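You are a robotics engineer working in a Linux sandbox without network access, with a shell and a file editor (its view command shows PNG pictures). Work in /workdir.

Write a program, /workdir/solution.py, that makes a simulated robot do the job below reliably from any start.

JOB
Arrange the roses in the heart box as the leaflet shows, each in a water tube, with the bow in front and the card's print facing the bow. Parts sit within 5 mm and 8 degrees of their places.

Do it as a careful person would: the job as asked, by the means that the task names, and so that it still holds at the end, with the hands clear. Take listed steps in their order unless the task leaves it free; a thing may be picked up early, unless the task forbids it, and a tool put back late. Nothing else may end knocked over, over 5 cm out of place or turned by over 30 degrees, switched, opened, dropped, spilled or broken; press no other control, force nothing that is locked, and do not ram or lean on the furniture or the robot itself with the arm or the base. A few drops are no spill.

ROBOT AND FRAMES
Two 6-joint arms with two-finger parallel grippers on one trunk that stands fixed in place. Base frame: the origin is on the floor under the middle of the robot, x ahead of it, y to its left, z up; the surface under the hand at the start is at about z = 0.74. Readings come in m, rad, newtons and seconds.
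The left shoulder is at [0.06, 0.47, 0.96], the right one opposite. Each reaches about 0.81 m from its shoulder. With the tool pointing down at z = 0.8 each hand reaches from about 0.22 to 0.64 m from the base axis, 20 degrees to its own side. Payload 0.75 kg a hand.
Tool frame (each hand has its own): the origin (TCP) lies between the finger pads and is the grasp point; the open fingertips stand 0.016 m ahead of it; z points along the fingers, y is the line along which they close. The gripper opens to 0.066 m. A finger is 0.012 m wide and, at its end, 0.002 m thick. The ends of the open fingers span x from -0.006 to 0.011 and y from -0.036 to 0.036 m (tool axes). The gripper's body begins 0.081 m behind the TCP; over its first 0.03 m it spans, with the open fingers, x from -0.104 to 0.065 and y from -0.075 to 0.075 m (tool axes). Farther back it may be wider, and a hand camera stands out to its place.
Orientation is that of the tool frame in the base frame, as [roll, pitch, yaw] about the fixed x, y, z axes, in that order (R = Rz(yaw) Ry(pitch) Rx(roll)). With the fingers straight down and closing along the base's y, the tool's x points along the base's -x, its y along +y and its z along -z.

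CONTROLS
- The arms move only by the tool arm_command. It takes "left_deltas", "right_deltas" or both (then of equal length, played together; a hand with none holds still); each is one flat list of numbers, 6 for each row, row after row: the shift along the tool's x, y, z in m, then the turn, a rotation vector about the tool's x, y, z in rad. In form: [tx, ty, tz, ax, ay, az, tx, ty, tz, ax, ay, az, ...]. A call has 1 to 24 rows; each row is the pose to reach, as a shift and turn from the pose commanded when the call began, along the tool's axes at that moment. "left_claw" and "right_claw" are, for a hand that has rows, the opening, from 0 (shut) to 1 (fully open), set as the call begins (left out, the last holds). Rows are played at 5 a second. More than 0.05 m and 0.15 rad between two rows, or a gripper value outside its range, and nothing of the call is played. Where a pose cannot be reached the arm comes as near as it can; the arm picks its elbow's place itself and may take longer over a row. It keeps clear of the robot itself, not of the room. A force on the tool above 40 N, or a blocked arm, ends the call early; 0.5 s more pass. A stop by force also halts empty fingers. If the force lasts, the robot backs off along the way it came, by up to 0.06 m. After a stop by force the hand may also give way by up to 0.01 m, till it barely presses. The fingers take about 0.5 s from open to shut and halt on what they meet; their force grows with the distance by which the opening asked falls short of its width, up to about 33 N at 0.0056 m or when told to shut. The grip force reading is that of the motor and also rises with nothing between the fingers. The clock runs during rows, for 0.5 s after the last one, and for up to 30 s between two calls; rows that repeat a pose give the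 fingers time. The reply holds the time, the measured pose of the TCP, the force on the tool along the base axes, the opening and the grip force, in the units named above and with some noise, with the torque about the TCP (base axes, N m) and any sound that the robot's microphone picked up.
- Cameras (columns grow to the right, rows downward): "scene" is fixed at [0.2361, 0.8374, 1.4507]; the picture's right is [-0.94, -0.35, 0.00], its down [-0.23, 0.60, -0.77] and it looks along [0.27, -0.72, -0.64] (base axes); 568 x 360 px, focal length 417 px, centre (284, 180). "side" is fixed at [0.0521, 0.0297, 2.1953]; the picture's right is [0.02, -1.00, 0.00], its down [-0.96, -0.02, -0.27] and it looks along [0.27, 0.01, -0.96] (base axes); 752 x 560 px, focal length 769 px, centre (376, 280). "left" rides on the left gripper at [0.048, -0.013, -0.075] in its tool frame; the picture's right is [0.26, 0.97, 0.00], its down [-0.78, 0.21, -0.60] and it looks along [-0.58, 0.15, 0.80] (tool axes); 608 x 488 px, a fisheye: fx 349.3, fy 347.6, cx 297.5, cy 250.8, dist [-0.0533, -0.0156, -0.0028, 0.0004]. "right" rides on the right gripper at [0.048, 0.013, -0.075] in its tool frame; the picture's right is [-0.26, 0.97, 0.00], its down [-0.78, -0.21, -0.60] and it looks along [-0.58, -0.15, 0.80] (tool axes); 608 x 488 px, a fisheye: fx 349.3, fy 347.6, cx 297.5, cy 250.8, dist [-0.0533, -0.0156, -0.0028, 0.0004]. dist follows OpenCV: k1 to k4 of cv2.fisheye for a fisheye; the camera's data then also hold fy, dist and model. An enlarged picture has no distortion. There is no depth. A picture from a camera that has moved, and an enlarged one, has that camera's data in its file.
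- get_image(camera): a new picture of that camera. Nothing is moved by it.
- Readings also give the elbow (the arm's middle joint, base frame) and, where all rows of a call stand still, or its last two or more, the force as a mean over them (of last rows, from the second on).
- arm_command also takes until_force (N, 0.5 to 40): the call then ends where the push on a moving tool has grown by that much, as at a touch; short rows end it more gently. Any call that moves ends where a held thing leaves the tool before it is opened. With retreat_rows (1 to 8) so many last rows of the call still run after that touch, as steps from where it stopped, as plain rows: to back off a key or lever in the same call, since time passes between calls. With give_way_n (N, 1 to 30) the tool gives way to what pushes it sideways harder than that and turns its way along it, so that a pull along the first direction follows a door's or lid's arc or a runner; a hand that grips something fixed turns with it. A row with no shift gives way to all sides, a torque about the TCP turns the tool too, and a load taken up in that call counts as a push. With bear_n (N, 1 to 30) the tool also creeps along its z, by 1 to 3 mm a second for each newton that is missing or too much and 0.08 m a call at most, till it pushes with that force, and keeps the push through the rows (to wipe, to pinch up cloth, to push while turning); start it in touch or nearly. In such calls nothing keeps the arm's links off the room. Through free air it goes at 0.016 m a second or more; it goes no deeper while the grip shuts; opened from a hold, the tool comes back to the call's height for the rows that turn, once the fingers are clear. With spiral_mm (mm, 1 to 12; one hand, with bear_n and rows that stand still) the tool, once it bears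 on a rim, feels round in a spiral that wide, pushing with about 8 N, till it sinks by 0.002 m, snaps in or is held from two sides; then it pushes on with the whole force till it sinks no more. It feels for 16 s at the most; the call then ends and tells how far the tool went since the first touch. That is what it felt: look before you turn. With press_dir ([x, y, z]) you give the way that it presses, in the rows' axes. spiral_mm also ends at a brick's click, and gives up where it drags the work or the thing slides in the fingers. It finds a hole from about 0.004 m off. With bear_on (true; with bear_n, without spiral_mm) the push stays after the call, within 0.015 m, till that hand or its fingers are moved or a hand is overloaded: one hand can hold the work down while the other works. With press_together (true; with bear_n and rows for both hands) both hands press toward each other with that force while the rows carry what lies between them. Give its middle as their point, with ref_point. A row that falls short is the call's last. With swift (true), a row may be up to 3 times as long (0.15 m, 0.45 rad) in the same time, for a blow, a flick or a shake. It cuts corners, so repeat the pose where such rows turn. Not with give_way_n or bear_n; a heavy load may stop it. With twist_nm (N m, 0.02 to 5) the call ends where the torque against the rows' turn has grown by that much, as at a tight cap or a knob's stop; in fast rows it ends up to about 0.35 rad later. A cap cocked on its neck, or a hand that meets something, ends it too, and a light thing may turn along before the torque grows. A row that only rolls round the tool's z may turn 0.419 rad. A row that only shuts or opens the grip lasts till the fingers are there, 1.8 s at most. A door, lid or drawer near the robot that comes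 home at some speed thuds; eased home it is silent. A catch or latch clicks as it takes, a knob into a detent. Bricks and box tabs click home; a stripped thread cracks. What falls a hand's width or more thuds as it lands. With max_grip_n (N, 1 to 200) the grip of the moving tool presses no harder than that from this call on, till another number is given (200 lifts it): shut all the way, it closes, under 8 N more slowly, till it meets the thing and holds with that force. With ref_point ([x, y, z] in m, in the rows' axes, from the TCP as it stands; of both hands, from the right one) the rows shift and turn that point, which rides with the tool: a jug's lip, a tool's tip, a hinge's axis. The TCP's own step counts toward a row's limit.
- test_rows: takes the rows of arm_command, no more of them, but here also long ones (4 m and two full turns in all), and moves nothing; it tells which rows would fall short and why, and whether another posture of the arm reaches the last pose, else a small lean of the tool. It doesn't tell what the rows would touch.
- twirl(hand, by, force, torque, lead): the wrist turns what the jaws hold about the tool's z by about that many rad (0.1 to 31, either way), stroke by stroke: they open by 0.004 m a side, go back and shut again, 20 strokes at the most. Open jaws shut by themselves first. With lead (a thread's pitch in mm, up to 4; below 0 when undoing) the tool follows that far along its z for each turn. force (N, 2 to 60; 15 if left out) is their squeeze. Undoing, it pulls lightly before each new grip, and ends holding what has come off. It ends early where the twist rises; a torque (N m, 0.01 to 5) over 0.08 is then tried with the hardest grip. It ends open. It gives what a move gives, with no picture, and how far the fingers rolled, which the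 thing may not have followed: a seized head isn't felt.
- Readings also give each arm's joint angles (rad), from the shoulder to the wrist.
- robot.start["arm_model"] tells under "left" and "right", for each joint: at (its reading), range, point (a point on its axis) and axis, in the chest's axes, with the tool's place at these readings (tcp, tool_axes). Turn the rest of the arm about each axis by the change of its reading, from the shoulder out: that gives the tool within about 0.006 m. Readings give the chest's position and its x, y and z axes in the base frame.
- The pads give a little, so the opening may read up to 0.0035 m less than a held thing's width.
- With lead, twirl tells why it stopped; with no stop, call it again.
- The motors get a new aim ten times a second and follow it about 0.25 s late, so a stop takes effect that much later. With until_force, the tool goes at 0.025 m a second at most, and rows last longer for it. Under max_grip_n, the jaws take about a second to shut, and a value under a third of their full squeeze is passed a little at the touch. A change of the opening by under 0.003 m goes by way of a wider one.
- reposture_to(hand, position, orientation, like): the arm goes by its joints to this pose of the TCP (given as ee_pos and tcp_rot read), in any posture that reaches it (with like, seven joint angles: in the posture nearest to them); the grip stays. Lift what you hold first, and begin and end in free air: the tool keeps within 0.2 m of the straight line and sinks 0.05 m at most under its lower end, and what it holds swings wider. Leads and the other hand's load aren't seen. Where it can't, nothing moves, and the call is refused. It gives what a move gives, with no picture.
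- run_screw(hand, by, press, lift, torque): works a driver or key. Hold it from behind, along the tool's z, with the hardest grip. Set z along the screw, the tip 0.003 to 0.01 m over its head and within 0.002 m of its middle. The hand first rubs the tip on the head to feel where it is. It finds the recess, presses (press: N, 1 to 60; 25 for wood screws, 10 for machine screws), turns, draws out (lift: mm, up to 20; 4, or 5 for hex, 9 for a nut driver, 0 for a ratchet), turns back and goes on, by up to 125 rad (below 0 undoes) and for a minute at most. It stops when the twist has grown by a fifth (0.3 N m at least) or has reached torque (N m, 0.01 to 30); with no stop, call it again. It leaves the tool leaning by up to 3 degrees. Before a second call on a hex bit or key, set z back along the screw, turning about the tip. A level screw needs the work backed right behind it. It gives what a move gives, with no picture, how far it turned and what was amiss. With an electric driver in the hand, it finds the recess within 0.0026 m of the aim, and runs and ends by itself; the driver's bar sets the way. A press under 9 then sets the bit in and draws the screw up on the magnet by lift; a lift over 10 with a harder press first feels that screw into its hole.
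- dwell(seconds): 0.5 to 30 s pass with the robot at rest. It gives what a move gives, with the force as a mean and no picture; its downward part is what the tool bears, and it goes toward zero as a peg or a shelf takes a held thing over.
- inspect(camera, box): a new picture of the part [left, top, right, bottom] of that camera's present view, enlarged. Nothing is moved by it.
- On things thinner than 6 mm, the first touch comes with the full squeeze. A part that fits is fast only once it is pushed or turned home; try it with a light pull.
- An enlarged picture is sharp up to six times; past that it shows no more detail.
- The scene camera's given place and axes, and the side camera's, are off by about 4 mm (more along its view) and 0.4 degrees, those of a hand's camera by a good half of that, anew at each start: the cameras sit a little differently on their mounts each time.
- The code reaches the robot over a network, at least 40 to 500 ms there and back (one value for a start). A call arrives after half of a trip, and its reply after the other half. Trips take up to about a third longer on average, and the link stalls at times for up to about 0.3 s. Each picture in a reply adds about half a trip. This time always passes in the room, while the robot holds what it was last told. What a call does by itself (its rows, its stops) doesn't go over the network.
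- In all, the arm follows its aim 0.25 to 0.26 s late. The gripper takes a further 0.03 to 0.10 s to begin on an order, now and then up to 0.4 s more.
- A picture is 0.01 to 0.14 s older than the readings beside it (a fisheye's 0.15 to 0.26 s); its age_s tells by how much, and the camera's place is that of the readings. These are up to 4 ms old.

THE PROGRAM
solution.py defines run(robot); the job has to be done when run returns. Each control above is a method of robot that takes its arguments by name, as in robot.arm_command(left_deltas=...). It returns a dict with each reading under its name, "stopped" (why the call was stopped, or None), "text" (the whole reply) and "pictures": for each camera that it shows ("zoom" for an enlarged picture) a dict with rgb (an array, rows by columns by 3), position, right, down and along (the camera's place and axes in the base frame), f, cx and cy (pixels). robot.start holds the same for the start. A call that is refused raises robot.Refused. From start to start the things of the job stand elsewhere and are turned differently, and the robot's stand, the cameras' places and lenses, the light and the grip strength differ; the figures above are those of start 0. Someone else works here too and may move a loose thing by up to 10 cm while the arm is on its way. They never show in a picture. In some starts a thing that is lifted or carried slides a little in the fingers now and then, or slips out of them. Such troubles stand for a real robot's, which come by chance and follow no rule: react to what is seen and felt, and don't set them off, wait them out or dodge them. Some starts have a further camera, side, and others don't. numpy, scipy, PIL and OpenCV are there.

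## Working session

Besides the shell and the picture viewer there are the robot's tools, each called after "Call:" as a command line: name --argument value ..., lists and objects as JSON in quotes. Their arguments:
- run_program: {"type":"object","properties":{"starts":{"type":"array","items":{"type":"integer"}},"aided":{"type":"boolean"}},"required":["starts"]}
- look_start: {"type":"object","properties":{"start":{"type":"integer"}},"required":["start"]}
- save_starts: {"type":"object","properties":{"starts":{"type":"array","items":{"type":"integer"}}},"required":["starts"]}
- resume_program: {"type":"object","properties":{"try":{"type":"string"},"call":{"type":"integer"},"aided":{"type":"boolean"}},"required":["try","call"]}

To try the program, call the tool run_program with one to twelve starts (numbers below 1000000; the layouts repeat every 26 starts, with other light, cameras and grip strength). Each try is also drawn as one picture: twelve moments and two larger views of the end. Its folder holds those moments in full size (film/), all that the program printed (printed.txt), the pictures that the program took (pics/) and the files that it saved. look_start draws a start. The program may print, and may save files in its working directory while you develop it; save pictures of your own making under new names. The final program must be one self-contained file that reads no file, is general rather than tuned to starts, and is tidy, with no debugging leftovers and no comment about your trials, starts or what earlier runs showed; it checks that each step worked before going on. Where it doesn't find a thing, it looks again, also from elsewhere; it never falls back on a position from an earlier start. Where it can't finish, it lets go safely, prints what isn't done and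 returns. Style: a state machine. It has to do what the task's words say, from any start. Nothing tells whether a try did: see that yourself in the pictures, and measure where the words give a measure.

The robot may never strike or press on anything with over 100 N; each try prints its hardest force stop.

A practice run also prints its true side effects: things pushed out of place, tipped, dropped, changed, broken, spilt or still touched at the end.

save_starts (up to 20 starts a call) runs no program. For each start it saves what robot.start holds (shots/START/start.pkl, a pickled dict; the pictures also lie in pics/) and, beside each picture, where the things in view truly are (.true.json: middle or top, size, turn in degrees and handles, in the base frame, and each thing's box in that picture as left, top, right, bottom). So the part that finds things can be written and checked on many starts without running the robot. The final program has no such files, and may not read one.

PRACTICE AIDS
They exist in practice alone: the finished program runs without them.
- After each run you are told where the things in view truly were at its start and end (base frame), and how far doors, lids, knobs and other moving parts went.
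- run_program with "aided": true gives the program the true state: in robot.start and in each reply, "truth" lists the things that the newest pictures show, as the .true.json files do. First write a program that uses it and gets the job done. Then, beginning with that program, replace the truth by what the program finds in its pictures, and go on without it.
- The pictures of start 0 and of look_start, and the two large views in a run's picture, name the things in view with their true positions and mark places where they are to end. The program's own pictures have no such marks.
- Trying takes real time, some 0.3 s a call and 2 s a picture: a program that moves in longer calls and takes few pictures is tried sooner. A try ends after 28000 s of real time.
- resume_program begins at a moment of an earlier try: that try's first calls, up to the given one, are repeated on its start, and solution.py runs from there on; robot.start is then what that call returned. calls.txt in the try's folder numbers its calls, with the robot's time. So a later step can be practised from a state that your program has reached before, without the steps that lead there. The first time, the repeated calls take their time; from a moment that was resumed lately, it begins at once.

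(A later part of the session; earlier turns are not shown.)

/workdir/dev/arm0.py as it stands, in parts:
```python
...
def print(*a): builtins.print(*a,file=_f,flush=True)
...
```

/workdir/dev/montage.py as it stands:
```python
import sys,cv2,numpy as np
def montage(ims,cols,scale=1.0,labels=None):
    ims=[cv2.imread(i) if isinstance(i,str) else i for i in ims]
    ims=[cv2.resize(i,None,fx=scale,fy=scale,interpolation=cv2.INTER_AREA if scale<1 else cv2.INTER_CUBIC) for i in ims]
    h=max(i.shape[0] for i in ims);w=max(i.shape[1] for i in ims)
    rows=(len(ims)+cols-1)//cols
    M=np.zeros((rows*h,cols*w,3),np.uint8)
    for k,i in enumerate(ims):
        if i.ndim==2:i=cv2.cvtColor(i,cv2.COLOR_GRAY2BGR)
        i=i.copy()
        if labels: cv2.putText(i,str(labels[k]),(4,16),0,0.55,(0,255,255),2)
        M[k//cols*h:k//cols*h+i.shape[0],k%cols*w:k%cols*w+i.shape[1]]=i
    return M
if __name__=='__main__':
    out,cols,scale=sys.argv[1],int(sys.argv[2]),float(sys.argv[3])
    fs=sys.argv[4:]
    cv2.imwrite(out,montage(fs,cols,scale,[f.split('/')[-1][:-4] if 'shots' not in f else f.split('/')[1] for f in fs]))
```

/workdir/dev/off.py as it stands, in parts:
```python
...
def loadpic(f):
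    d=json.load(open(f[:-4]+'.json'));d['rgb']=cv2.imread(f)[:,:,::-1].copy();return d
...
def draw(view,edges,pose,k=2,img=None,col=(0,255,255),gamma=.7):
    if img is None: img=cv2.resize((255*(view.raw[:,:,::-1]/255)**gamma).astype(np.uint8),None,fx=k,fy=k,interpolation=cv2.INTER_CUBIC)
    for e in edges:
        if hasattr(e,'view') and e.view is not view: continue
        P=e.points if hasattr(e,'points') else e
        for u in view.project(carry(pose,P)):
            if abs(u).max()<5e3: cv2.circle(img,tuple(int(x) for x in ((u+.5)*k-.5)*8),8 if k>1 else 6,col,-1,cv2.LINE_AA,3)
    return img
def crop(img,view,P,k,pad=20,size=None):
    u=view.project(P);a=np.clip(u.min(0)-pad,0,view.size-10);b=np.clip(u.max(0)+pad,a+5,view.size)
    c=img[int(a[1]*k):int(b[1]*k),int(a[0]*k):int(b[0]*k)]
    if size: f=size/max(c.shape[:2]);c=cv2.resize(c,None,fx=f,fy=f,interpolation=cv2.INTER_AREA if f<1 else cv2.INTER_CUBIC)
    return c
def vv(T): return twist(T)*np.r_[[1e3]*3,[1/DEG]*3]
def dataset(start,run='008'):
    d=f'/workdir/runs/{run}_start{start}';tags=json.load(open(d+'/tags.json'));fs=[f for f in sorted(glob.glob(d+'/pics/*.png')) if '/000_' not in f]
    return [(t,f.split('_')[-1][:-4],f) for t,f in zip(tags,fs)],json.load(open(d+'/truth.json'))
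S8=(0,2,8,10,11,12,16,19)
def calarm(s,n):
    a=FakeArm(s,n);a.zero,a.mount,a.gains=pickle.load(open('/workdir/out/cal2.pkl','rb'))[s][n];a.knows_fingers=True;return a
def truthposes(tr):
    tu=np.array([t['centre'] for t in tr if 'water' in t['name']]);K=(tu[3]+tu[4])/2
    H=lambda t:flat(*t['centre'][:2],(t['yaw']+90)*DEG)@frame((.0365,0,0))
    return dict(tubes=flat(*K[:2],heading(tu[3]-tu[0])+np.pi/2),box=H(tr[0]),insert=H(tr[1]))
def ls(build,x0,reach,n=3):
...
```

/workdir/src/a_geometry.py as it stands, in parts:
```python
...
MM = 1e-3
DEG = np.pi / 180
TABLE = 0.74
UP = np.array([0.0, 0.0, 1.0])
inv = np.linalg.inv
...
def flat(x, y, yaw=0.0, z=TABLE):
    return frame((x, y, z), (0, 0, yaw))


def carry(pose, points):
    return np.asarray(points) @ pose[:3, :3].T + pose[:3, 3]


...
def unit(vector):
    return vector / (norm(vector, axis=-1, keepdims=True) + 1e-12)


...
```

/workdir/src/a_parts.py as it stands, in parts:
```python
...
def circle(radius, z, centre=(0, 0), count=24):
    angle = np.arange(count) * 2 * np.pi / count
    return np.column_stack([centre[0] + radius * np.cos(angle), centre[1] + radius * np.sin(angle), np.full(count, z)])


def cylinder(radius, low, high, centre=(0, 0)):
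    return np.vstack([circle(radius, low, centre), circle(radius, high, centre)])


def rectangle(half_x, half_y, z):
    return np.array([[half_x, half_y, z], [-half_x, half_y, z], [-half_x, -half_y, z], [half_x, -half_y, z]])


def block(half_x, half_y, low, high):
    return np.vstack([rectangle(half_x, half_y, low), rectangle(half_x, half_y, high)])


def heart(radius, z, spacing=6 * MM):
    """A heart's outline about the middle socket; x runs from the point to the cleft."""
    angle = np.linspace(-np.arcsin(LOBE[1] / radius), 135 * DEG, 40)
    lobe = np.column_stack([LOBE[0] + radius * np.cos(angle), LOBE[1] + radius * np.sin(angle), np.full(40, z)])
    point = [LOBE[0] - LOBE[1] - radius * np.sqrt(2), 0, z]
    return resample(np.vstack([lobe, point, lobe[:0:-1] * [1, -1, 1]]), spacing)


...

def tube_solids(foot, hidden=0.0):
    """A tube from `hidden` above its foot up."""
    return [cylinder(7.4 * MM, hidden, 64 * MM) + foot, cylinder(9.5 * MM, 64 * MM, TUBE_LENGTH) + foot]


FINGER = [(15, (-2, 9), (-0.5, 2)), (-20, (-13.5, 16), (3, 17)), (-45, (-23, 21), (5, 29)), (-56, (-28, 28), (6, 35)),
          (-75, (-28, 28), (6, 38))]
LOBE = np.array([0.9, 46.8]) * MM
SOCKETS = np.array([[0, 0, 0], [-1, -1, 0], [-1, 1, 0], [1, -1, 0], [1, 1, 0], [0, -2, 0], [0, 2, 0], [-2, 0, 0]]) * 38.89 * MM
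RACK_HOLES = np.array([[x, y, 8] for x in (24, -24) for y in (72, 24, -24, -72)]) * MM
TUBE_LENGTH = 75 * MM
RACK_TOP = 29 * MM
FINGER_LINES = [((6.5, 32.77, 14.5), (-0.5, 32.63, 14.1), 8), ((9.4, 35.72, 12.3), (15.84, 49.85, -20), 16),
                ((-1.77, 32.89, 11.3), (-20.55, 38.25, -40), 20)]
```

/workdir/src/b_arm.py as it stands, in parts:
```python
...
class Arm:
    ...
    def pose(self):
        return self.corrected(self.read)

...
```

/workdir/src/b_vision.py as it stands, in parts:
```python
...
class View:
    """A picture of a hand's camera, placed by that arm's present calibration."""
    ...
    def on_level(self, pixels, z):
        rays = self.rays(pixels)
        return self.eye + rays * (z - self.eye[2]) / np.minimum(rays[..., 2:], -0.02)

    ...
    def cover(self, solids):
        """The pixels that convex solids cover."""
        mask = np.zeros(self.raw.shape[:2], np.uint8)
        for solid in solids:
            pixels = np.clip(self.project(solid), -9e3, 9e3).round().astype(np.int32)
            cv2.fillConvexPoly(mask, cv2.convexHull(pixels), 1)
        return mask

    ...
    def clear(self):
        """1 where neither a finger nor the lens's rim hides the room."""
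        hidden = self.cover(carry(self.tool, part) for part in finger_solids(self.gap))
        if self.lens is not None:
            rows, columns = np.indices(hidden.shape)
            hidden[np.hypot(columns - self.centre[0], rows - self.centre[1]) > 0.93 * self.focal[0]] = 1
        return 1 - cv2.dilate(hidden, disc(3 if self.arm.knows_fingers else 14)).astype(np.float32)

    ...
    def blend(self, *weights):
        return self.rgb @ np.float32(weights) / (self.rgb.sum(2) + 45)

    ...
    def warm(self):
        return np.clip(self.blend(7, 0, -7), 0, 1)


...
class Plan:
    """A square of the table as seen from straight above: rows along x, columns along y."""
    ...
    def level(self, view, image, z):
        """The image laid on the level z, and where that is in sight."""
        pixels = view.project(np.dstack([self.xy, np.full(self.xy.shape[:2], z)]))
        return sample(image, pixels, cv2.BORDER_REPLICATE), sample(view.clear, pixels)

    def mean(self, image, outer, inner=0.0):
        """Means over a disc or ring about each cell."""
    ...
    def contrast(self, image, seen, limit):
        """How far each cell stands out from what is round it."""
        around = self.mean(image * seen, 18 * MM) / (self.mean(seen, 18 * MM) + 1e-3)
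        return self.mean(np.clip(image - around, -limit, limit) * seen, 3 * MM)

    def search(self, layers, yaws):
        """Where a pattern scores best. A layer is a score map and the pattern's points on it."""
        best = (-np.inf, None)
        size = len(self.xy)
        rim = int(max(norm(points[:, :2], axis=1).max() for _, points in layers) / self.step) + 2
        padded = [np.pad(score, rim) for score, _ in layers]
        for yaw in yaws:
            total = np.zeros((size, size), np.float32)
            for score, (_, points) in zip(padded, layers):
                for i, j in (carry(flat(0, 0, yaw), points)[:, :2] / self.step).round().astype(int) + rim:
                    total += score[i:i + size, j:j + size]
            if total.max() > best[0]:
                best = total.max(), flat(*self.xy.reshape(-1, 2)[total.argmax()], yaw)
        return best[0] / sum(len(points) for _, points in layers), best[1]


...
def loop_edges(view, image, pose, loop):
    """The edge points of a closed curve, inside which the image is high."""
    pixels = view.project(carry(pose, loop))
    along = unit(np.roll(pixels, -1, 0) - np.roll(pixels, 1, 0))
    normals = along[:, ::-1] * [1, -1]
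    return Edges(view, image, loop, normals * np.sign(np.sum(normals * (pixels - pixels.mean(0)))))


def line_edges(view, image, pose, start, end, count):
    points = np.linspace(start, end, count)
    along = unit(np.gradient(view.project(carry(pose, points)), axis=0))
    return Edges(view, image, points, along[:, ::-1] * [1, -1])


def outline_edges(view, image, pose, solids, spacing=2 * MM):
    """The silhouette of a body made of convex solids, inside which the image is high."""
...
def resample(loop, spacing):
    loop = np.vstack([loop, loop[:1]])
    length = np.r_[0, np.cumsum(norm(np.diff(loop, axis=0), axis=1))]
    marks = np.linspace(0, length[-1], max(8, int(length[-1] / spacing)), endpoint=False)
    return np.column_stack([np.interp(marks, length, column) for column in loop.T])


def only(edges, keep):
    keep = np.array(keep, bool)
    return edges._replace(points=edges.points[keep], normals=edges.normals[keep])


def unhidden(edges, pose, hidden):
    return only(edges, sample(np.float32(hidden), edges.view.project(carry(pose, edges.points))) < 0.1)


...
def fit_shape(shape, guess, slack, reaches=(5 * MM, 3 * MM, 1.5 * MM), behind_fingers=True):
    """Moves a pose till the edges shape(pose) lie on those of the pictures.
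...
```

View /workdir/out/a.png

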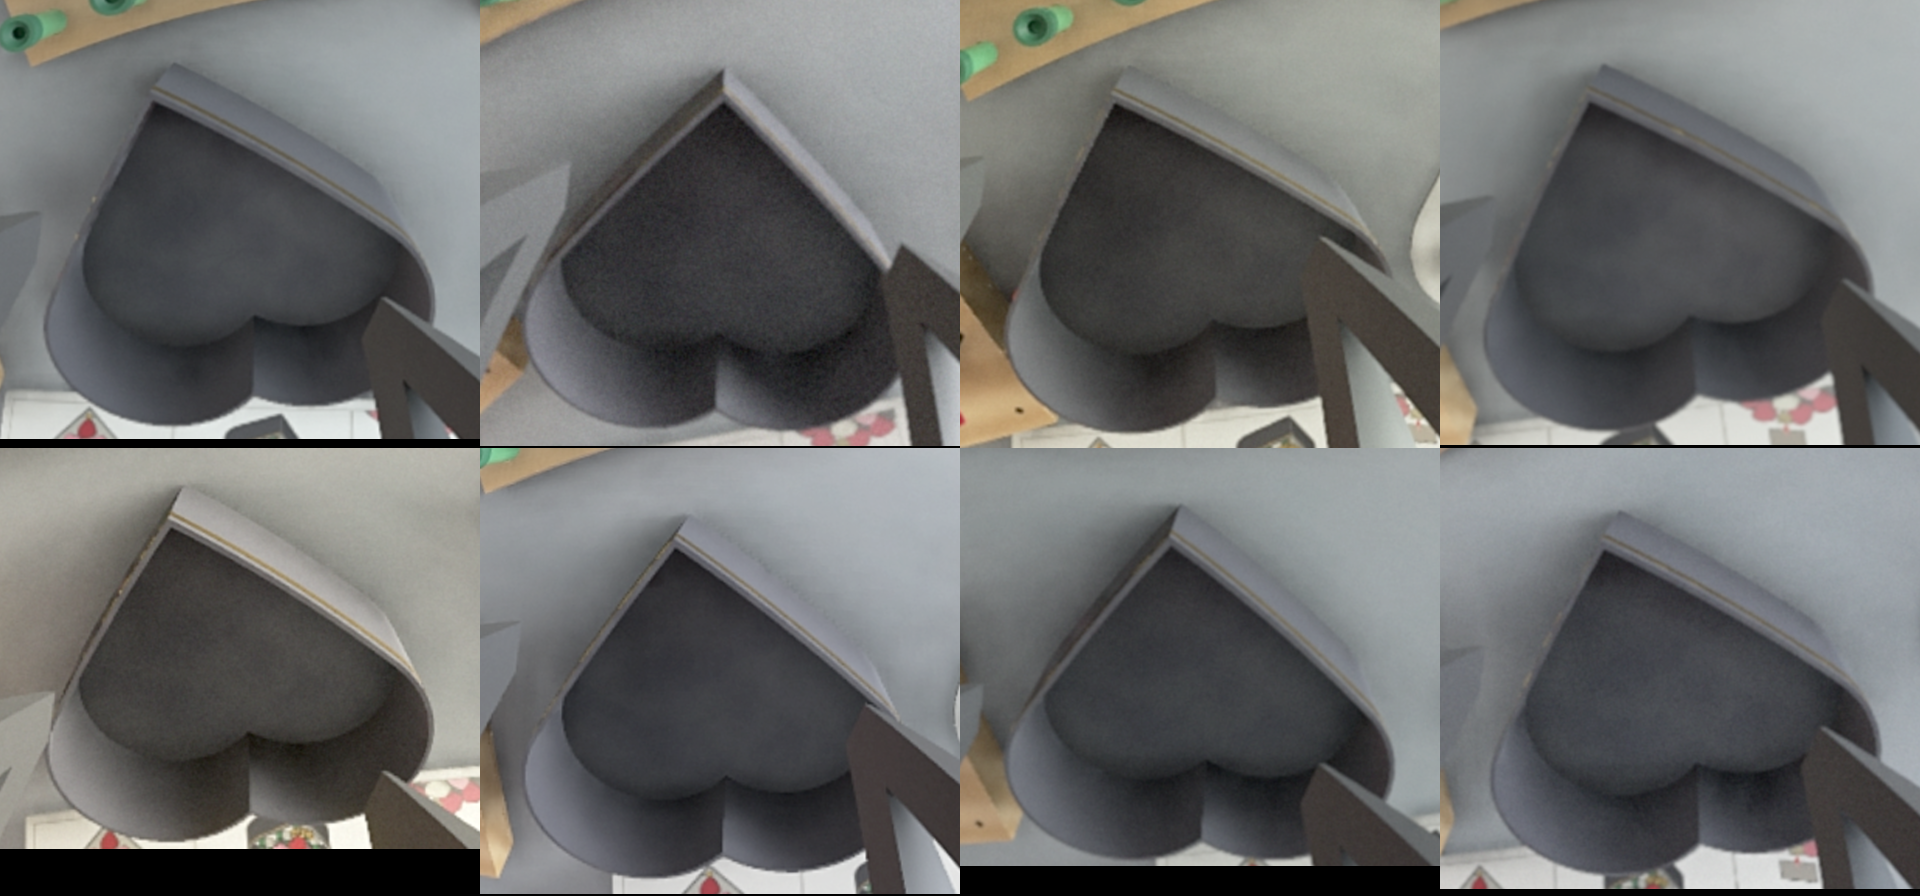

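```bash
cd /workdir && sed -i "s/if hasattr(e,'view') and e.view is not view/if hasattr(e,'points') and e.view is not view/" dev/off.py && cat > dev/t19.py <<'E'
from off import *
ims=[]
def ch(v,P,r):
    o=[crop(x,v,P+block(r,r,0,.1),1,5,300) for x in [v.raw[:,:,::-1]]+[np.uint8(255*c) for c in (v.gold,v.warm)]];return o
for s in S8:
    D,tr=dataset(s);T=truthposes(tr);a=calarm(s,'left');v=View(a,loadpic(D[1][2]));ims+=ch(v,T['tubes'][:3,3]+[0,.21,0],.07)
for k in ('003','007','010','014'): ims+=ch(View(calarm(0,'left'),loadpic(f'runs/006_start0/pics/{k}_zoom.png')),np.array([.37,.27,.78]),.06)
for s in S8[1:5]:
    D,tr=dataset(s);v=View(calarm(s,'right'),loadpic(D[-4][2]));ims+=[cv2.resize(x,(300,240)) for x in (v.raw[:,:,::-1],np.uint8(255*np.dstack([v.warm,v.green,v.rosy])),np.uint8(v.raw[:,:,::-1]*(.3+.7*v.clear[...,None])))]
cv2.imwrite('out/a.png',montage(ims,6))
E
python3 dev/t19.py
```

```text
(no output)
```

View /workdir/out/a.png

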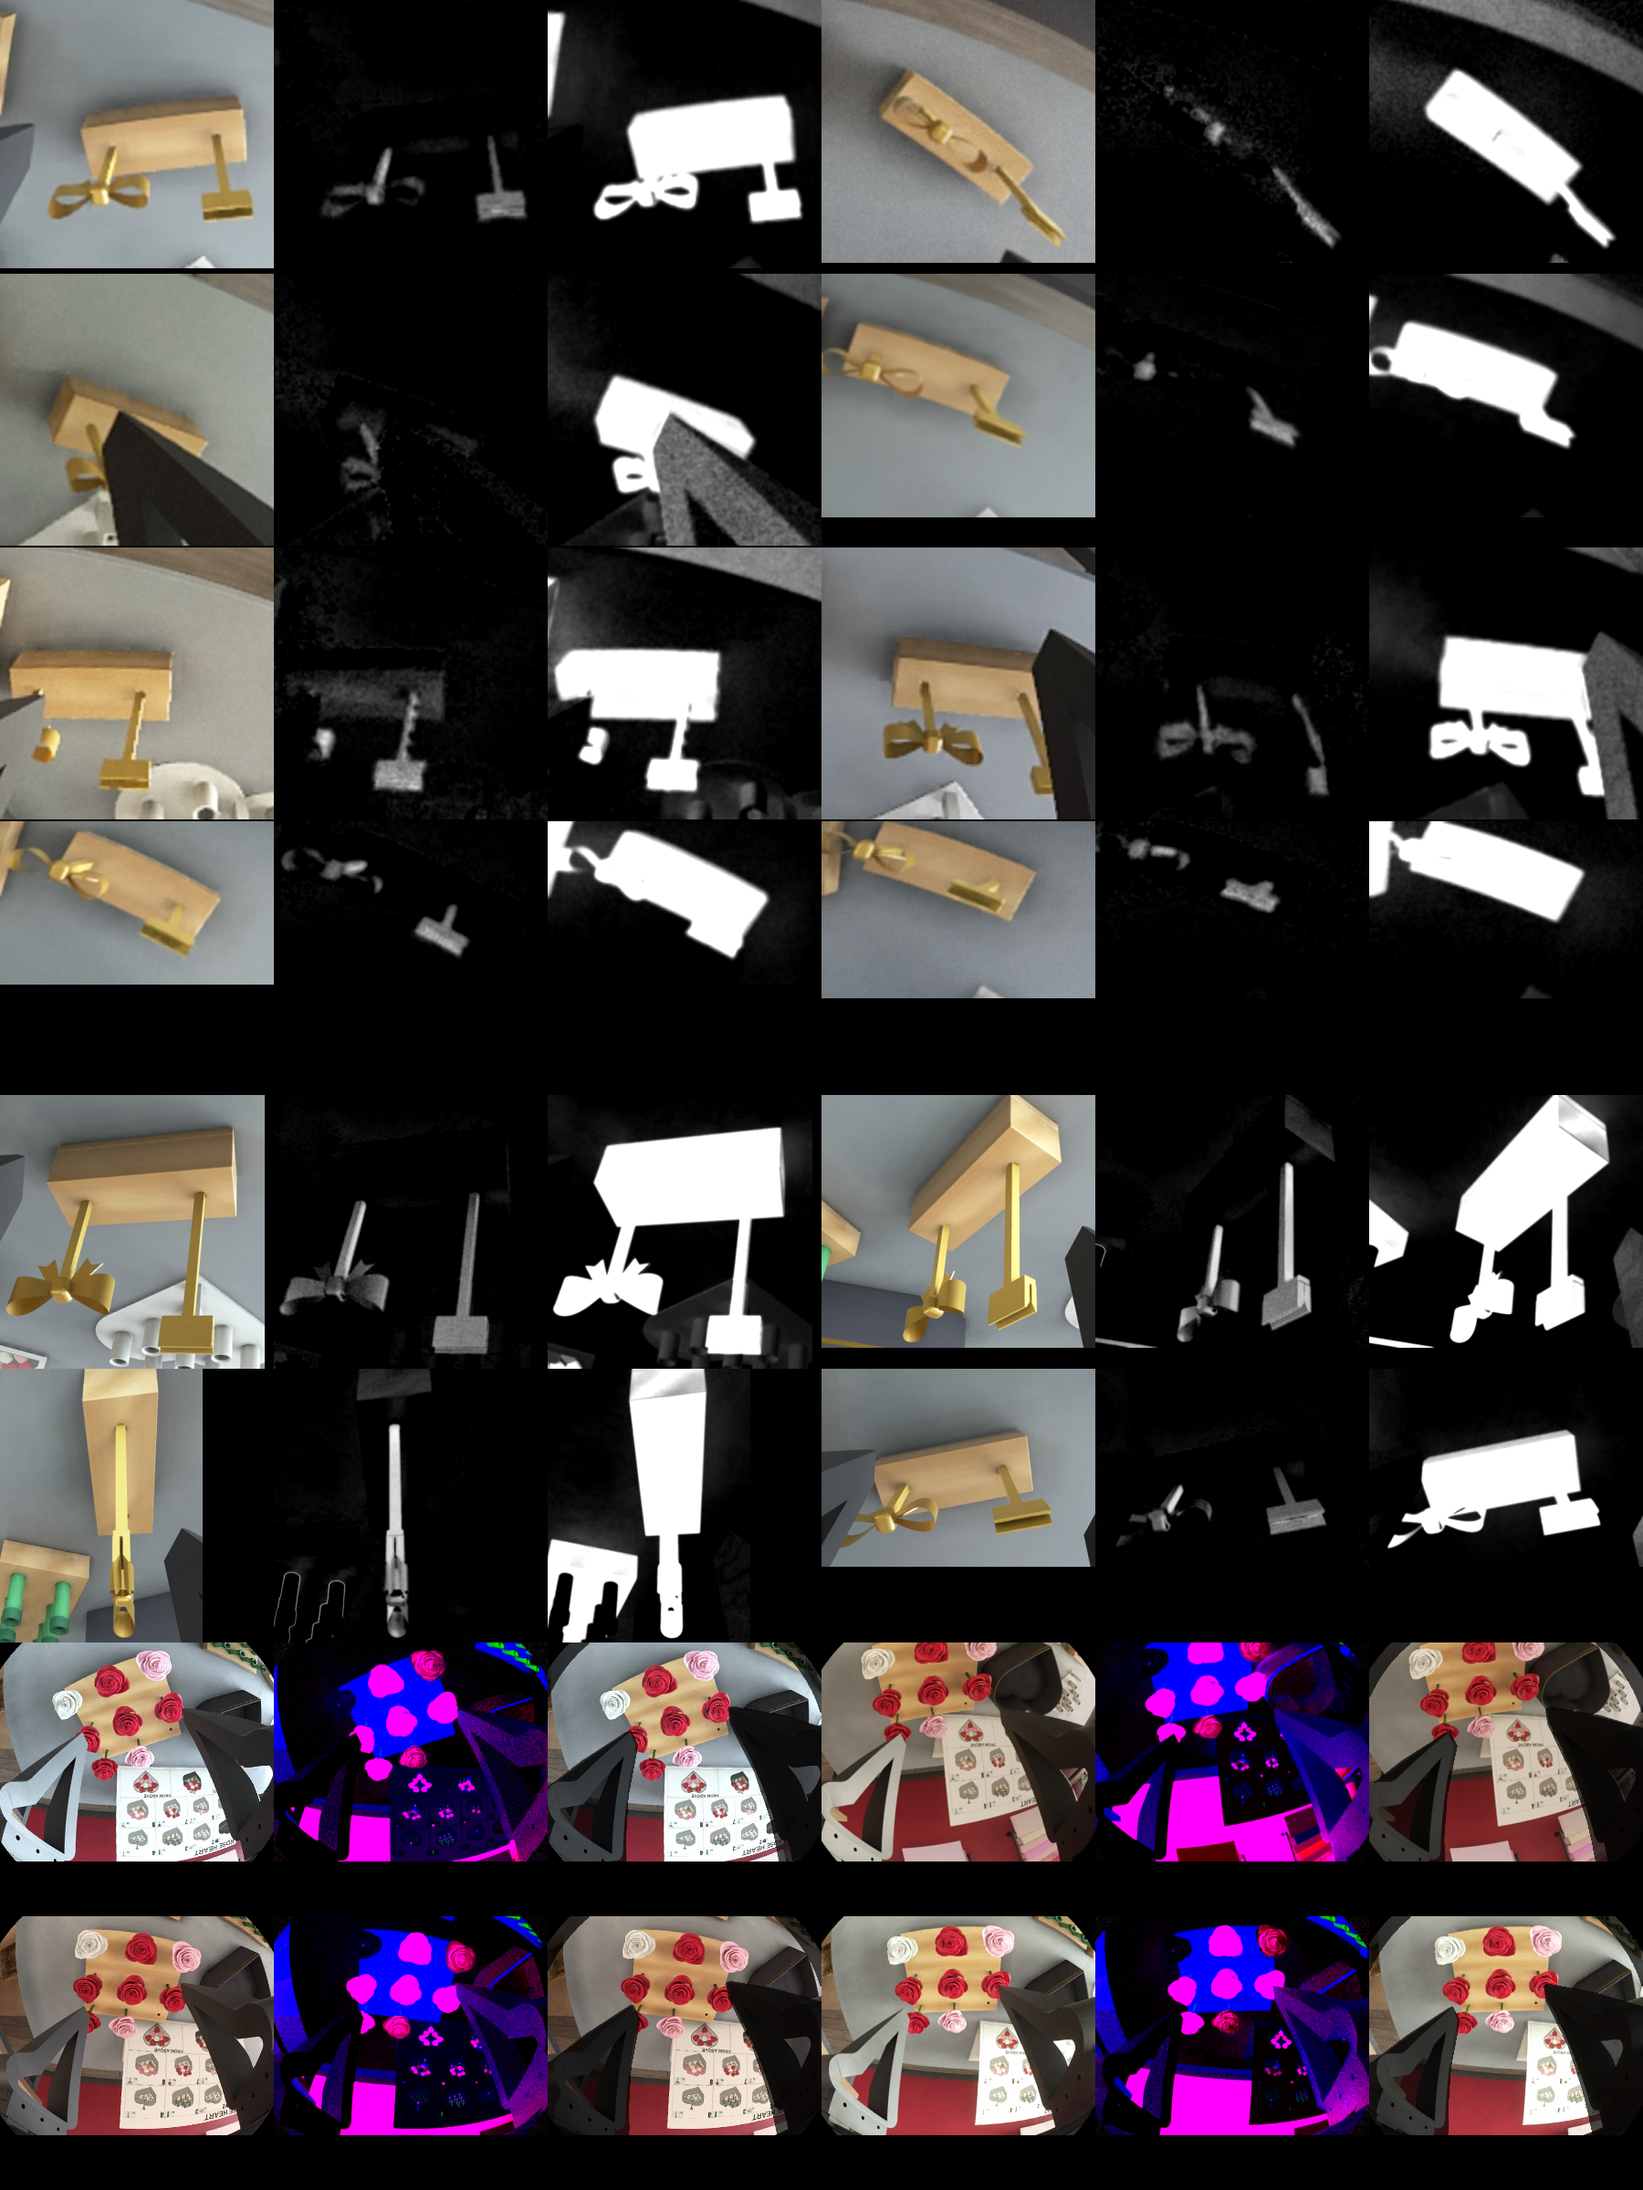

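```bash
cd /workdir && python3 - <<'E'
p='src/b_vision.py';s=open(p).read()
s=s.replace("return np.clip(self.blend(7, 0, -7), 0, 1)","""return np.clip(self.blend(5, 0, -5), 0, 1)

    @cached_property
    def yellow(self):
        return self.blend(0, 5, -5)""")
s=s.replace('''    def search(self''','''    def footprint(self, view, image, height):
        """Where an upright block may stand whose colour the image marks: from -0.5 (not) to 0.5."""
        levels = [self.level(view, image, TABLE + z) for z in (0, height)]
        return self.mean(np.min([np.clip(2 * value - 0.9, -0.5, 0.5) * seen for value, seen in levels], 0), 3 * MM)

    def search(self''')
open(p,'w').write(s)
p='src/a_parts.py';s=open(p).read()
s=s[:s.index('def tube_solids')]+'''def tube_solids(foot, hidden=0.0):
    """A tube from `hidden` above its foot up."""
    return [cylinder(7.25 * MM, hidden, 64 * MM) + foot, cylinder(9.45 * MM, 64 * MM, 75 * MM) + foot]


def bloom_solid(tip, margin=0.0):
    return np.vstack([circle(radius * MM + margin, z * MM) for z, radius in BLOOM]) + tip


FINGER = [(15, (-2, 9), (-0.5, 2)), (-20, (-13.5, 16), (3, 17)), (-45, (-23, 21), (5, 29)), (-56, (-28, 28), (6, 35)),
          (-75, (-28, 28), (6, 38))]
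FINGER_LINES = [((6.5, 32.77, 14.5), (-0.5, 32.63, 14.1), 8), ((9.4, 35.72, 12.3), (15.84, 49.85, -20), 16),
                ((-1.77, 32.89, 11.3), (-20.55, 38.25, -40), 20)]
BLOOM = [(77, 3), (97, 15), (113, 25), (116, 25), (123, 12)]
LOBE = np.array([0.9, 46.8]) * MM
SOCKETS = np.array([[0, 0, 0], [-1, -1, 0], [-1, 1, 0], [1, -1, 0], [1, 1, 0], [0, -2, 0], [0, 2, 0], [-2, 0, 0]]) * 38.89 * MM
BOX_FLOOR, BOX_RIM = 4 * MM, 86 * MM
TUBE_RACK = np.array([47, 95, 28]) * MM
TUBE_HOLES = np.array([[x, y, 8] for x in (-24, 24) for y in (72, 24, -24, -72)]) * MM
ROSE_RACK = np.array([100, 100, 48]) * MM
ROSE_HOLES = np.array([[x, y, 8] for x in (-80, 0, 80) for y in (-80, 0, 80)]) * MM
PICK_BLOCK = np.array([21, 60, 38]) * MM
BOW_HOLE, HOLDER_HOLE = np.array([[0, -40, 8], [0, 40, 8]]) * MM
CARD_BLOCK = np.array([18, 30, 20]) * MM
'''
open(p,'w').write(s)
E
cat > src/c_find.py <<'E'
# ---------------------------------------------------------------- what the things on the table look like

LOOSE = np.r_[[20 * MM] * 3, [4 * DEG] * 3]
ON_TABLE = np.r_[10 * MM, 10 * MM, 0.2 * MM, 0, 0, 4 * DEG]
WIDE = np.array([7, 5, 3, 1.5]) * MM


def finger_edges(view, image, pose):
    return [line_edges(view, image, pose, np.multiply(start, mirror), np.multiply(end, mirror), count)
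            for start, end, count in FINGER_LINES for mirror in ([MM, MM, MM], [MM, -MM, MM])]


def visible(edges, pose, solids):
    """The edges that the solids do not hide."""
    hidden = edges[0].view.cover(carry(pose, solid) for solid in solids)
    return [unhidden(part, pose, hidden) for part in edges]


def wood_edges(view, pose, size, load):
    outline = outline_edges(view, view.warm, pose, [block(size[0], size[1], 0, size[2])], size[1] / 15)
    return visible([outline], pose, load)


def full_rack_edges(view, pose):
    tubes = [solid for hole in TUBE_HOLES for solid in tube_solids(hole, 20 * MM)]
    return [outline_edges(view, view.green, pose, tubes, 4 * MM)] + rack_edges(view, pose)


def rack_edges(view, pose):
    return wood_edges(view, pose, TUBE_RACK, [cylinder(12 * MM, 20 * MM, 77 * MM) + hole for hole in TUBE_HOLES])


def rose_rack_edges(view, pose):
    return wood_edges(view, pose, ROSE_RACK, [bloom_solid(hole, 4 * MM) for hole in ROSE_HOLES])


def pick_block_edges(view, pose):
    load = [block(10 * MM, 36 * MM, 85 * MM, 115 * MM) + BOW_HOLE, block(6 * MM, 17 * MM, 125 * MM, 150 * MM) + HOLDER_HOLE]
    return wood_edges(view, pose, PICK_BLOCK, load)


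def card_block_edges(view, pose):
    return wood_edges(view, pose, CARD_BLOCK, [block(2 * MM, 39 * MM, 15 * MM, 60 * MM)])


def socket_edges(view, pose):
    return [loop_edges(view, -view.light, pose, circle(7.95 * MM, 38.25 * MM, socket, 16)) for socket in SOCKETS]


def insert_edges(view, pose):
    plate = loop_edges(view, view.light, pose, heart(65.5 * MM, 3 * MM, 4 * MM))
    return socket_edges(view, pose) + visible([plate], pose, [cylinder(13 * MM, 0, 42 * MM, socket) for socket in SOCKETS])


def box_edges(view, pose):
    """The rim: its inner edge where the wall's outside faces the camera, else its outer edge."""
    edges = []
    for radius, side in ((67.3 * MM, 1), (70.3 * MM, -1)):
        rim = heart(radius, BOX_RIM, 4 * MM)
        outward = np.cross(unit(np.roll(rim, -1, 0) - np.roll(rim, 1, 0)), UP)
        facing = np.sum(outward * unit(carry(inv(pose), view.eye) - rim), 1)
        edges.append(only(loop_edges(view, -view.light, pose, rim), side * facing > 0.03))
    return edges


def wood_layers(plan, view, size):
    wood = plan.footprint(view, view.warm, size[2])
    return [(sign * wood, resample(rectangle(*(size[:2] - sign * 5 * MM), 0), size[:2].sum() / 8)) for sign in (1, -1)]


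def spot_full_rack(view, plan):
    layers = []
    for height in (45 * MM, 60 * MM, 77 * MM):
        green = np.prod(plan.level(view, view.green, TABLE + height), 0)
        layers.append((plan.mean(green, 6 * MM) - plan.mean(green, 22 * MM, 12 * MM), TUBE_HOLES))
    return [plan.search(layers, np.arange(-90, 90, 3) * DEG)]


def spot_rack(view, plan):
    return [plan.search(wood_layers(plan, view, TUBE_RACK), np.arange(-90, 90, 3) * DEG)]


def spot_rose_rack(view, plan):
    return [plan.search(wood_layers(plan, view, ROSE_RACK), np.arange(-45, 45, 2) * DEG)]


def spot_pick_block(view, plan):
    layers = wood_layers(plan, view, PICK_BLOCK)
    for hole, height in ((BOW_HOLE, 113 * MM), (HOLDER_HOLE, 145 * MM)):
        gold = plan.mean(np.prod(plan.level(view, view.gold, TABLE + height), 0), 4 * MM)
        layers.append((2 * np.minimum(gold, 0.4), hole + np.outer([-1, 0, 1], [0, 9 * MM, 0])))
    return [plan.search(layers, np.arange(0, 360, 4) * DEG)]


def spot_card_block(view, plan):
    return [plan.search(wood_layers(plan, view, CARD_BLOCK), np.arange(first, first + 45, 5) * DEG) for first in range(-90, 90, 45)]


def spot_insert(view, plan):
    light, seen = plan.level(view, view.light, TABLE + 39 * MM)
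    holes = np.clip(plan.mean(light, 14 * MM, 9 * MM) - plan.mean(light, 6 * MM), -0.2, 0.3) * (plan.mean(seen, 14 * MM) > 0.95)
    white = plan.contrast(*plan.level(view, view.light, TABLE + 3 * MM), 0.1)
    layers = [(3 * holes, SOCKETS), (white, heart(60 * MM, 0, 18 * MM)), (-white, heart(71 * MM, 0, 20 * MM))]
    return [plan.search(layers, np.arange(first, first + 90, 4) * DEG) for first in range(0, 360, 90)]


def spot_box(view, plan):
    white = plan.contrast(*plan.level(view, view.light, TABLE + BOX_RIM), 0.15)
    return [plan.search([(-white, heart(62 * MM, 0, 18 * MM)), (white, heart(76 * MM, 0, 20 * MM))], np.arange(0, 360, 4) * DEG)]


Sight = namedtuple("Sight", "spot edges middle distance score")
SIGHTS = {
    "tubes": Sight(spot_full_rack, full_rack_edges, (0, 0, 0.04), 0.28, 0.3),
    "tube rack": Sight(spot_rack, rack_edges, (0, 0, 0.03), 0.30, 0.2),
    "rose rack": Sight(spot_rose_rack, rose_rack_edges, (0, 0, 0.08), 0.38, 0.2),
    "pick block": Sight(spot_pick_block, pick_block_edges, (0, 0, 0.08), 0.30, 0.3),
    "card block": Sight(spot_card_block, card_block_edges, (0, 0, 0.03), 0.28, 0.25),
    "insert": Sight(spot_insert, insert_edges, (-0.03, 0, 0.02), 0.32, 0.08),
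    "box": Sight(spot_box, box_edges, (-0.03, 0, 0.08), 0.33, 0.06),
}


def recognise(view, name, slack=ON_TABLE):
    """The best fit of a thing in a picture, or None."""
    sight = SIGHTS[name]
    plan = Plan(view.on_level(view.centre * [1, 0.7], TABLE), 0.27, 3 * MM)
    fits = [fit_shape(lambda pose: sight.edges(view, pose), guess, slack, WIDE)
            for score, guess in sight.spot(view, plan) if score > sight.score]
    return max((fit for fit in fits if fit.support > 0.6 and fit.count > 30), key=lambda fit: fit.support, default=None)
E
cat > dev/t20.py <<'E'
from off import *
ims=[]
for s in S8:
    D,tr=dataset(s);T=truthposes(tr);A={n:calarm(s,n) for n in('left','right')};row={}
    for t,n,f in D:
        if t not in('survey','box') and f!=D[-4][2] and f!=D[-8][2]:continue
        v=View(A[n],loadpic(f));im=None
        for name in (('box','pick block','tube rack','insert') if n=='left' else ('rose rack','card block')):
            S=SIGHTS[name];plan=Plan(v.on_level(v.centre*[1,.7],TABLE),.27,3*MM);sc,g=max(S.spot(v,plan),key=lambda g:g[0]);F=fit_shape(lambda p:S.edges(v,p),g,ON_TABLE,WIDE)
            ref={'box':T['box'][:2,3],'insert':T['insert'][:2,3],'tube rack':T['tubes'][:2,3],'rose rack':tr[3]['centre'][:2],'pick block':T['tubes'][:2,3]+[0,.2],'card block':T['tubes'][:2,3]-[0,.19]}[name]
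            ok=sc>S.score and F.support>.6
            row.setdefault(name,[]).append(('%s%.2f/%.2f(%.0f,%.0f)'%('*' if ok else ' ',sc,F.support,*((F.pose[:2,3]-ref)*1e3)))+('y%.0f'%vv(F.pose)[5] if 'block' in name and ok else ''))
            if ok: im=draw(v,S.edges(v,F.pose),F.pose,1,im)
        if s in(2,12) and im is not None and f in (D[1][2],D[-4][2],D[-8][2]): ims.append(im)
    if s in (2,8,12,19):
      for k,r in row.items(): print(s,k,*r)
cv2.imwrite('out/a.png',montage(ims,3))
E
python3 dev/t20.py
```

```text
2 box  0.03/0.21(-131,163) *0.07/0.97(-4,2) *0.08/0.79(-0,3)  0.06/0.56(1,0) *0.07/0.70(-1,3)
2 pick block *0.42/0.85(12,28)y-19 *0.45/0.83(11,30)y-18 *0.38/0.64(10,27)y-17  0.20/0.78(24,-201)  0.19/0.35(17,-302)
2 tube rack  0.17/0.56(-19,202) *0.31/0.90(-1,2) *0.38/0.96(-0,1) *0.20/0.62(217,-198) *0.24/1.00(-2,-0)
2 insert *0.16/0.97(-6,4)  0.08/0.28(-206,-352)  0.08/0.25(-249,-334)  0.05/0.18(148,-356)  0.05/0.17(-21,-319)
2 rose rack  0.15/0.82(-3,2) *0.35/0.76(-4,6)  0.16/0.49(-176,252)  0.26/0.51(-2,3)
2 card block  0.24/0.49(23,-474) *0.35/0.69(1,43)y3 *0.35/0.64(19,193)y-88  0.28/0.36(502,32)
8 box  0.04/0.58(49,20) *0.09/0.86(-5,-10)  0.06/0.63(-5,-8) *0.07/0.76(-3,-8) *0.07/0.67(-6,-11)
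8 pick block *0.38/0.63(28,31)y-5  0.26/0.62(-30,-173)  0.26/0.63(-27,-242)  0.22/0.51(-27,-240)  0.23/0.90(30,28)
8 tube rack  0.21/0.40(56,257) *0.33/0.98(-2,-6) *0.34/0.97(-3,-5) *0.36/0.99(-4,-5) *0.27/0.98(-4,-6)
8 insert *0.16/0.98(-3,-9) *0.10/0.97(-1,-9)  0.08/0.20(-248,-285)  0.08/0.22(-213,-239)  0.07/0.24(-222,-312)
8 rose rack  0.12/0.38(-145,-504)  0.15/0.45(-9,-41)  0.13/0.53(-161,257)  0.18/0.77(-10,-5)
8 card block *0.27/0.61(-37,-489)y27  0.22/0.33(139,-161)  0.33/0.43(15,193)  0.24/0.40(424,81)
12 box  0.04/0.20(-192,246)  0.04/0.15(-201,167)  0.05/0.33(-68,-11)  0.07/0.49(-39,12) *0.07/0.69(-4,-3)
12 pick block *0.38/0.62(3,37)y9 *0.36/0.81(4,33)y9  0.27/0.59(-31,-239)  0.23/0.87(3,34)  0.23/0.60(271,-420)
12 tube rack  0.21/0.40(24,272) *0.28/0.94(-4,-5) *0.37/0.97(-5,-4) *0.35/1.00(-6,-4) *0.21/1.00(-7,-4)
12 insert *0.12/1.00(-7,-2)  0.06/0.51(-50,34)  0.10/0.28(-217,-251)  0.08/0.22(-294,-313)  0.05/0.39(-51,-51)
12 rose rack  0.14/0.96(-14,-2)  0.19/0.79(-10,-6)  0.14/0.59(-154,262) *0.20/0.61(-9,-2)
12 card block *0.26/0.85(-20,-480)y-91 *0.30/1.00(16,-12)y-16  0.38/0.56(16,190)  0.25/0.35(331,-236)
19 box  0.03/0.70(60,692)  0.03/0.29(-182,119) *0.07/0.98(-5,-4) *0.08/0.74(-4,-2) *0.10/0.67(-1,-0)
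19 pick block  0.13/0.00(223,86) *0.42/0.85(-1,0)y-13 *0.44/0.82(-0,-0)y-13  0.16/0.93(26,-227)  0.21/0.72(145,-407)
19 tube rack  0.11/0.00(304,271)  0.17/0.62(-29,171) *0.37/0.97(-3,-1)  0.12/0.00(440,311)  0.17/0.47(174,-204)
19 insert  0.07/0.99(-4,2) *0.16/0.95(-4,-0) *0.09/0.95(-3,-2) *0.15/0.98(-3,-0)  0.06/0.34(199,-494)
19 rose rack *0.29/0.92(-6,-3) *0.23/0.82(-5,1)  0.14/0.46(-159,285)  0.28/0.46(-6,-1)
19 card block *0.41/0.63(29,34)y-29  0.31/0.24(8,270)  0.30/0.44(11,244)  0.27/0.37(465,-9)
```

View /workdir/out/a.png

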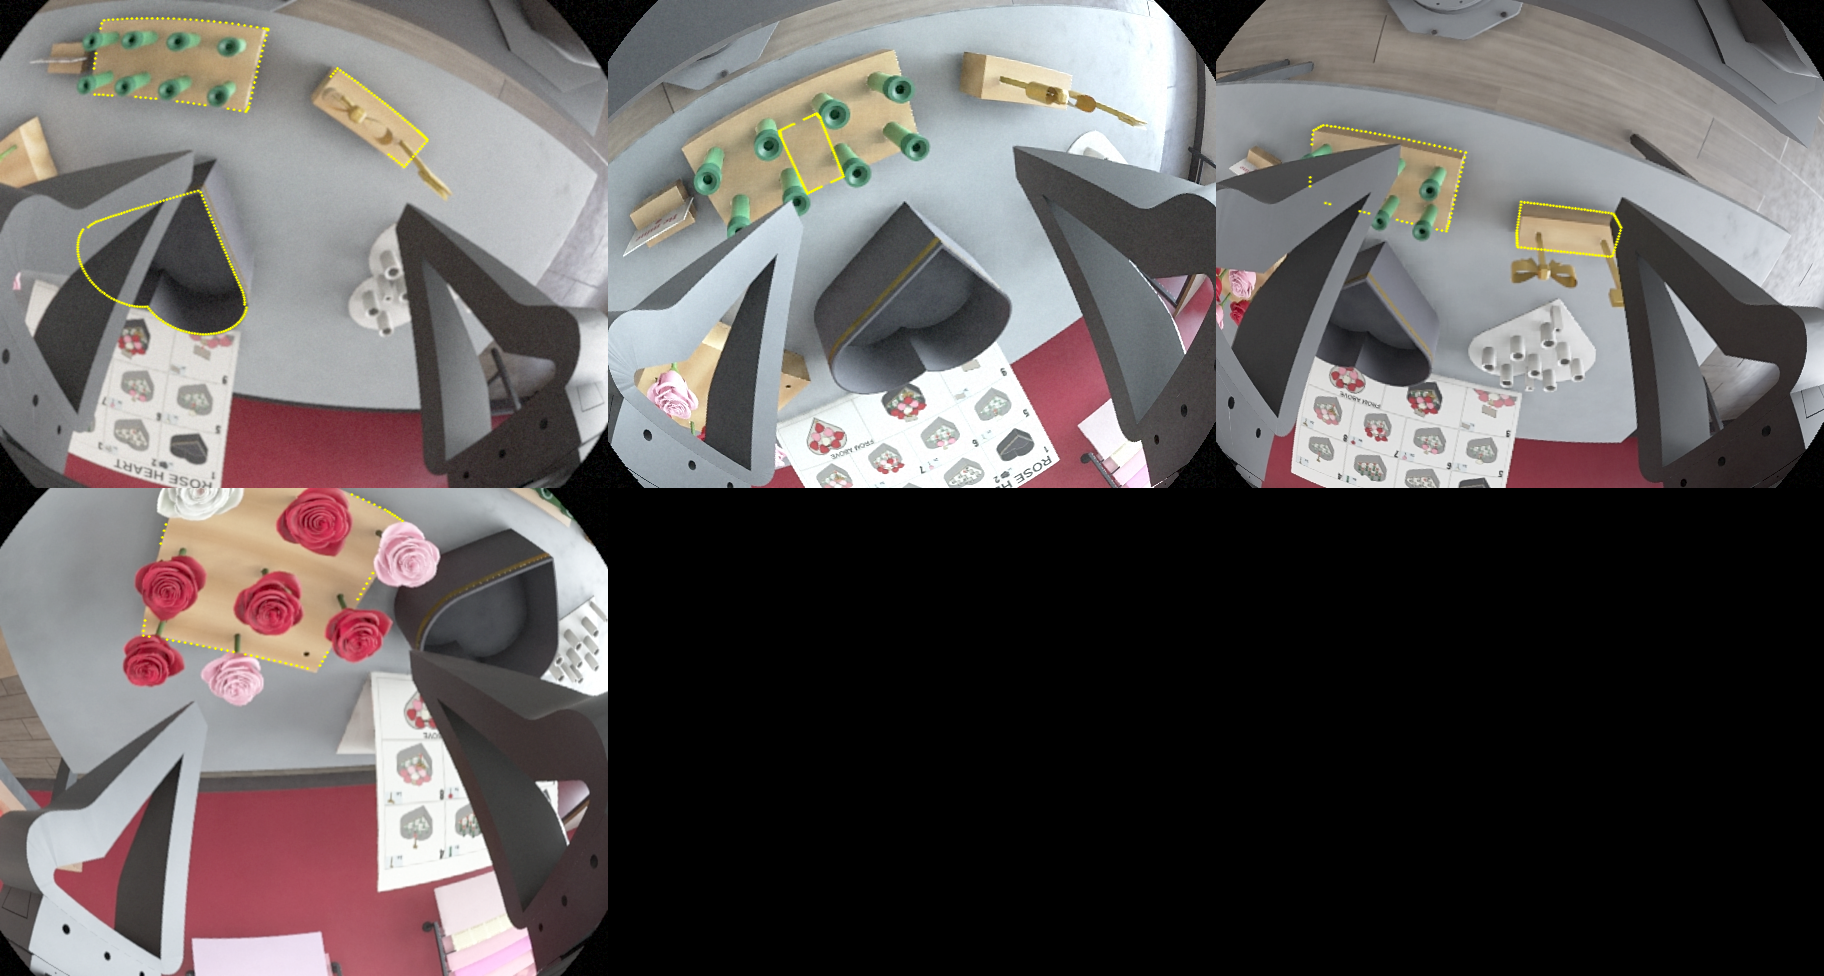

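```bash
cd /workdir && cat > dev/t21.py <<'E'
from off import *
import off
X={'box':[],'rose rack':[],'pick block':[]};ims=[]
for s in S8:
    D,tr=dataset(s);T=truthposes(tr);A={n:calarm(s,n) for n in('left','right')}
    for name,idx in (('box',(2,3,4)),('rose rack',(13,14,-4,-3,-2,-1)),('pick block',(0,1,2,9,10))):
        vs=[View(A[D[i][1]],loadpic(D[i][2])) for i in idx];S=SIGHTS[name];Fs=[f for f in (recognise(v,name) for v in vs[:3]) if f]
        if not Fs: continue
        G=fit_shape(lambda p:sum((S.edges(v,p) for v in vs),[]),max(Fs,key=lambda f:f.support).pose,ON_TABLE,WIDE).pose;E0=sum((S.edges(v,G) for v in vs),[])
        def b(x):
            out=[];P=G@flat(x[0]*MM,x[1]*MM,x[2]*DEG,0)
            for k,e in enumerate(E0):
                q=e.points.copy()
                if len(q)<3:continue
                if name=='box':
                    c=np.c_[0*q[:,0]+LOBE[0],np.sign(q[:,1])*LOBE[1]];d=unit(q[:,:2]-c);st=d[:,0]<-.707;st|=(d[:,0]<0)&(d[:,1]*q[:,1]<0);d[st]=np.c_[-np.ones(st.sum()),np.sign(q[st,1])]*.707
                    q[:,:2]+=d*(x[3+k%2]+st*x[6]*(k%2))[:,None]*MM;q[:,2]+=x[5]*MM
                else:
                    sz=ROSE_RACK if name=='rose rack' else PICK_BLOCK;q*=1+x[3:6]*MM/sz
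                out.append((e._replace(points=q),P))
            return out
        X[name].append(ls(b,np.zeros(7),4*MM))
        if name=='box': v=vs[2];F=recognise(v,name);ims.append(crop(draw(v,S.edges(v,F.pose),F.pose,3),v,carry(G,heart(.09,.05)),3,20,600))
for k,x in X.items(): print(k,np.median(x,0),np.std(x,0))
cv2.imwrite('out/a.png',montage(ims[:3],3))
E
python3 dev/t21.py
```

```text
box [ 0.04  0.05 -0.08 -0.27 -0.27 -0.76 -0.12] [2.06 0.79 0.43 1.05 1.56 2.33 2.17]
rose rack [ 1.24  0.5  -0.05  1.21  2.99 -3.15  0.  ] [1.02 1.63 0.29 0.9  1.05 2.56 0.  ]
pick block [ 0.58 -0.66 -0.01  0.97  1.71  1.09  0.  ] [1.01 1.58 0.9  0.89 0.81 1.9  0.  ]
```

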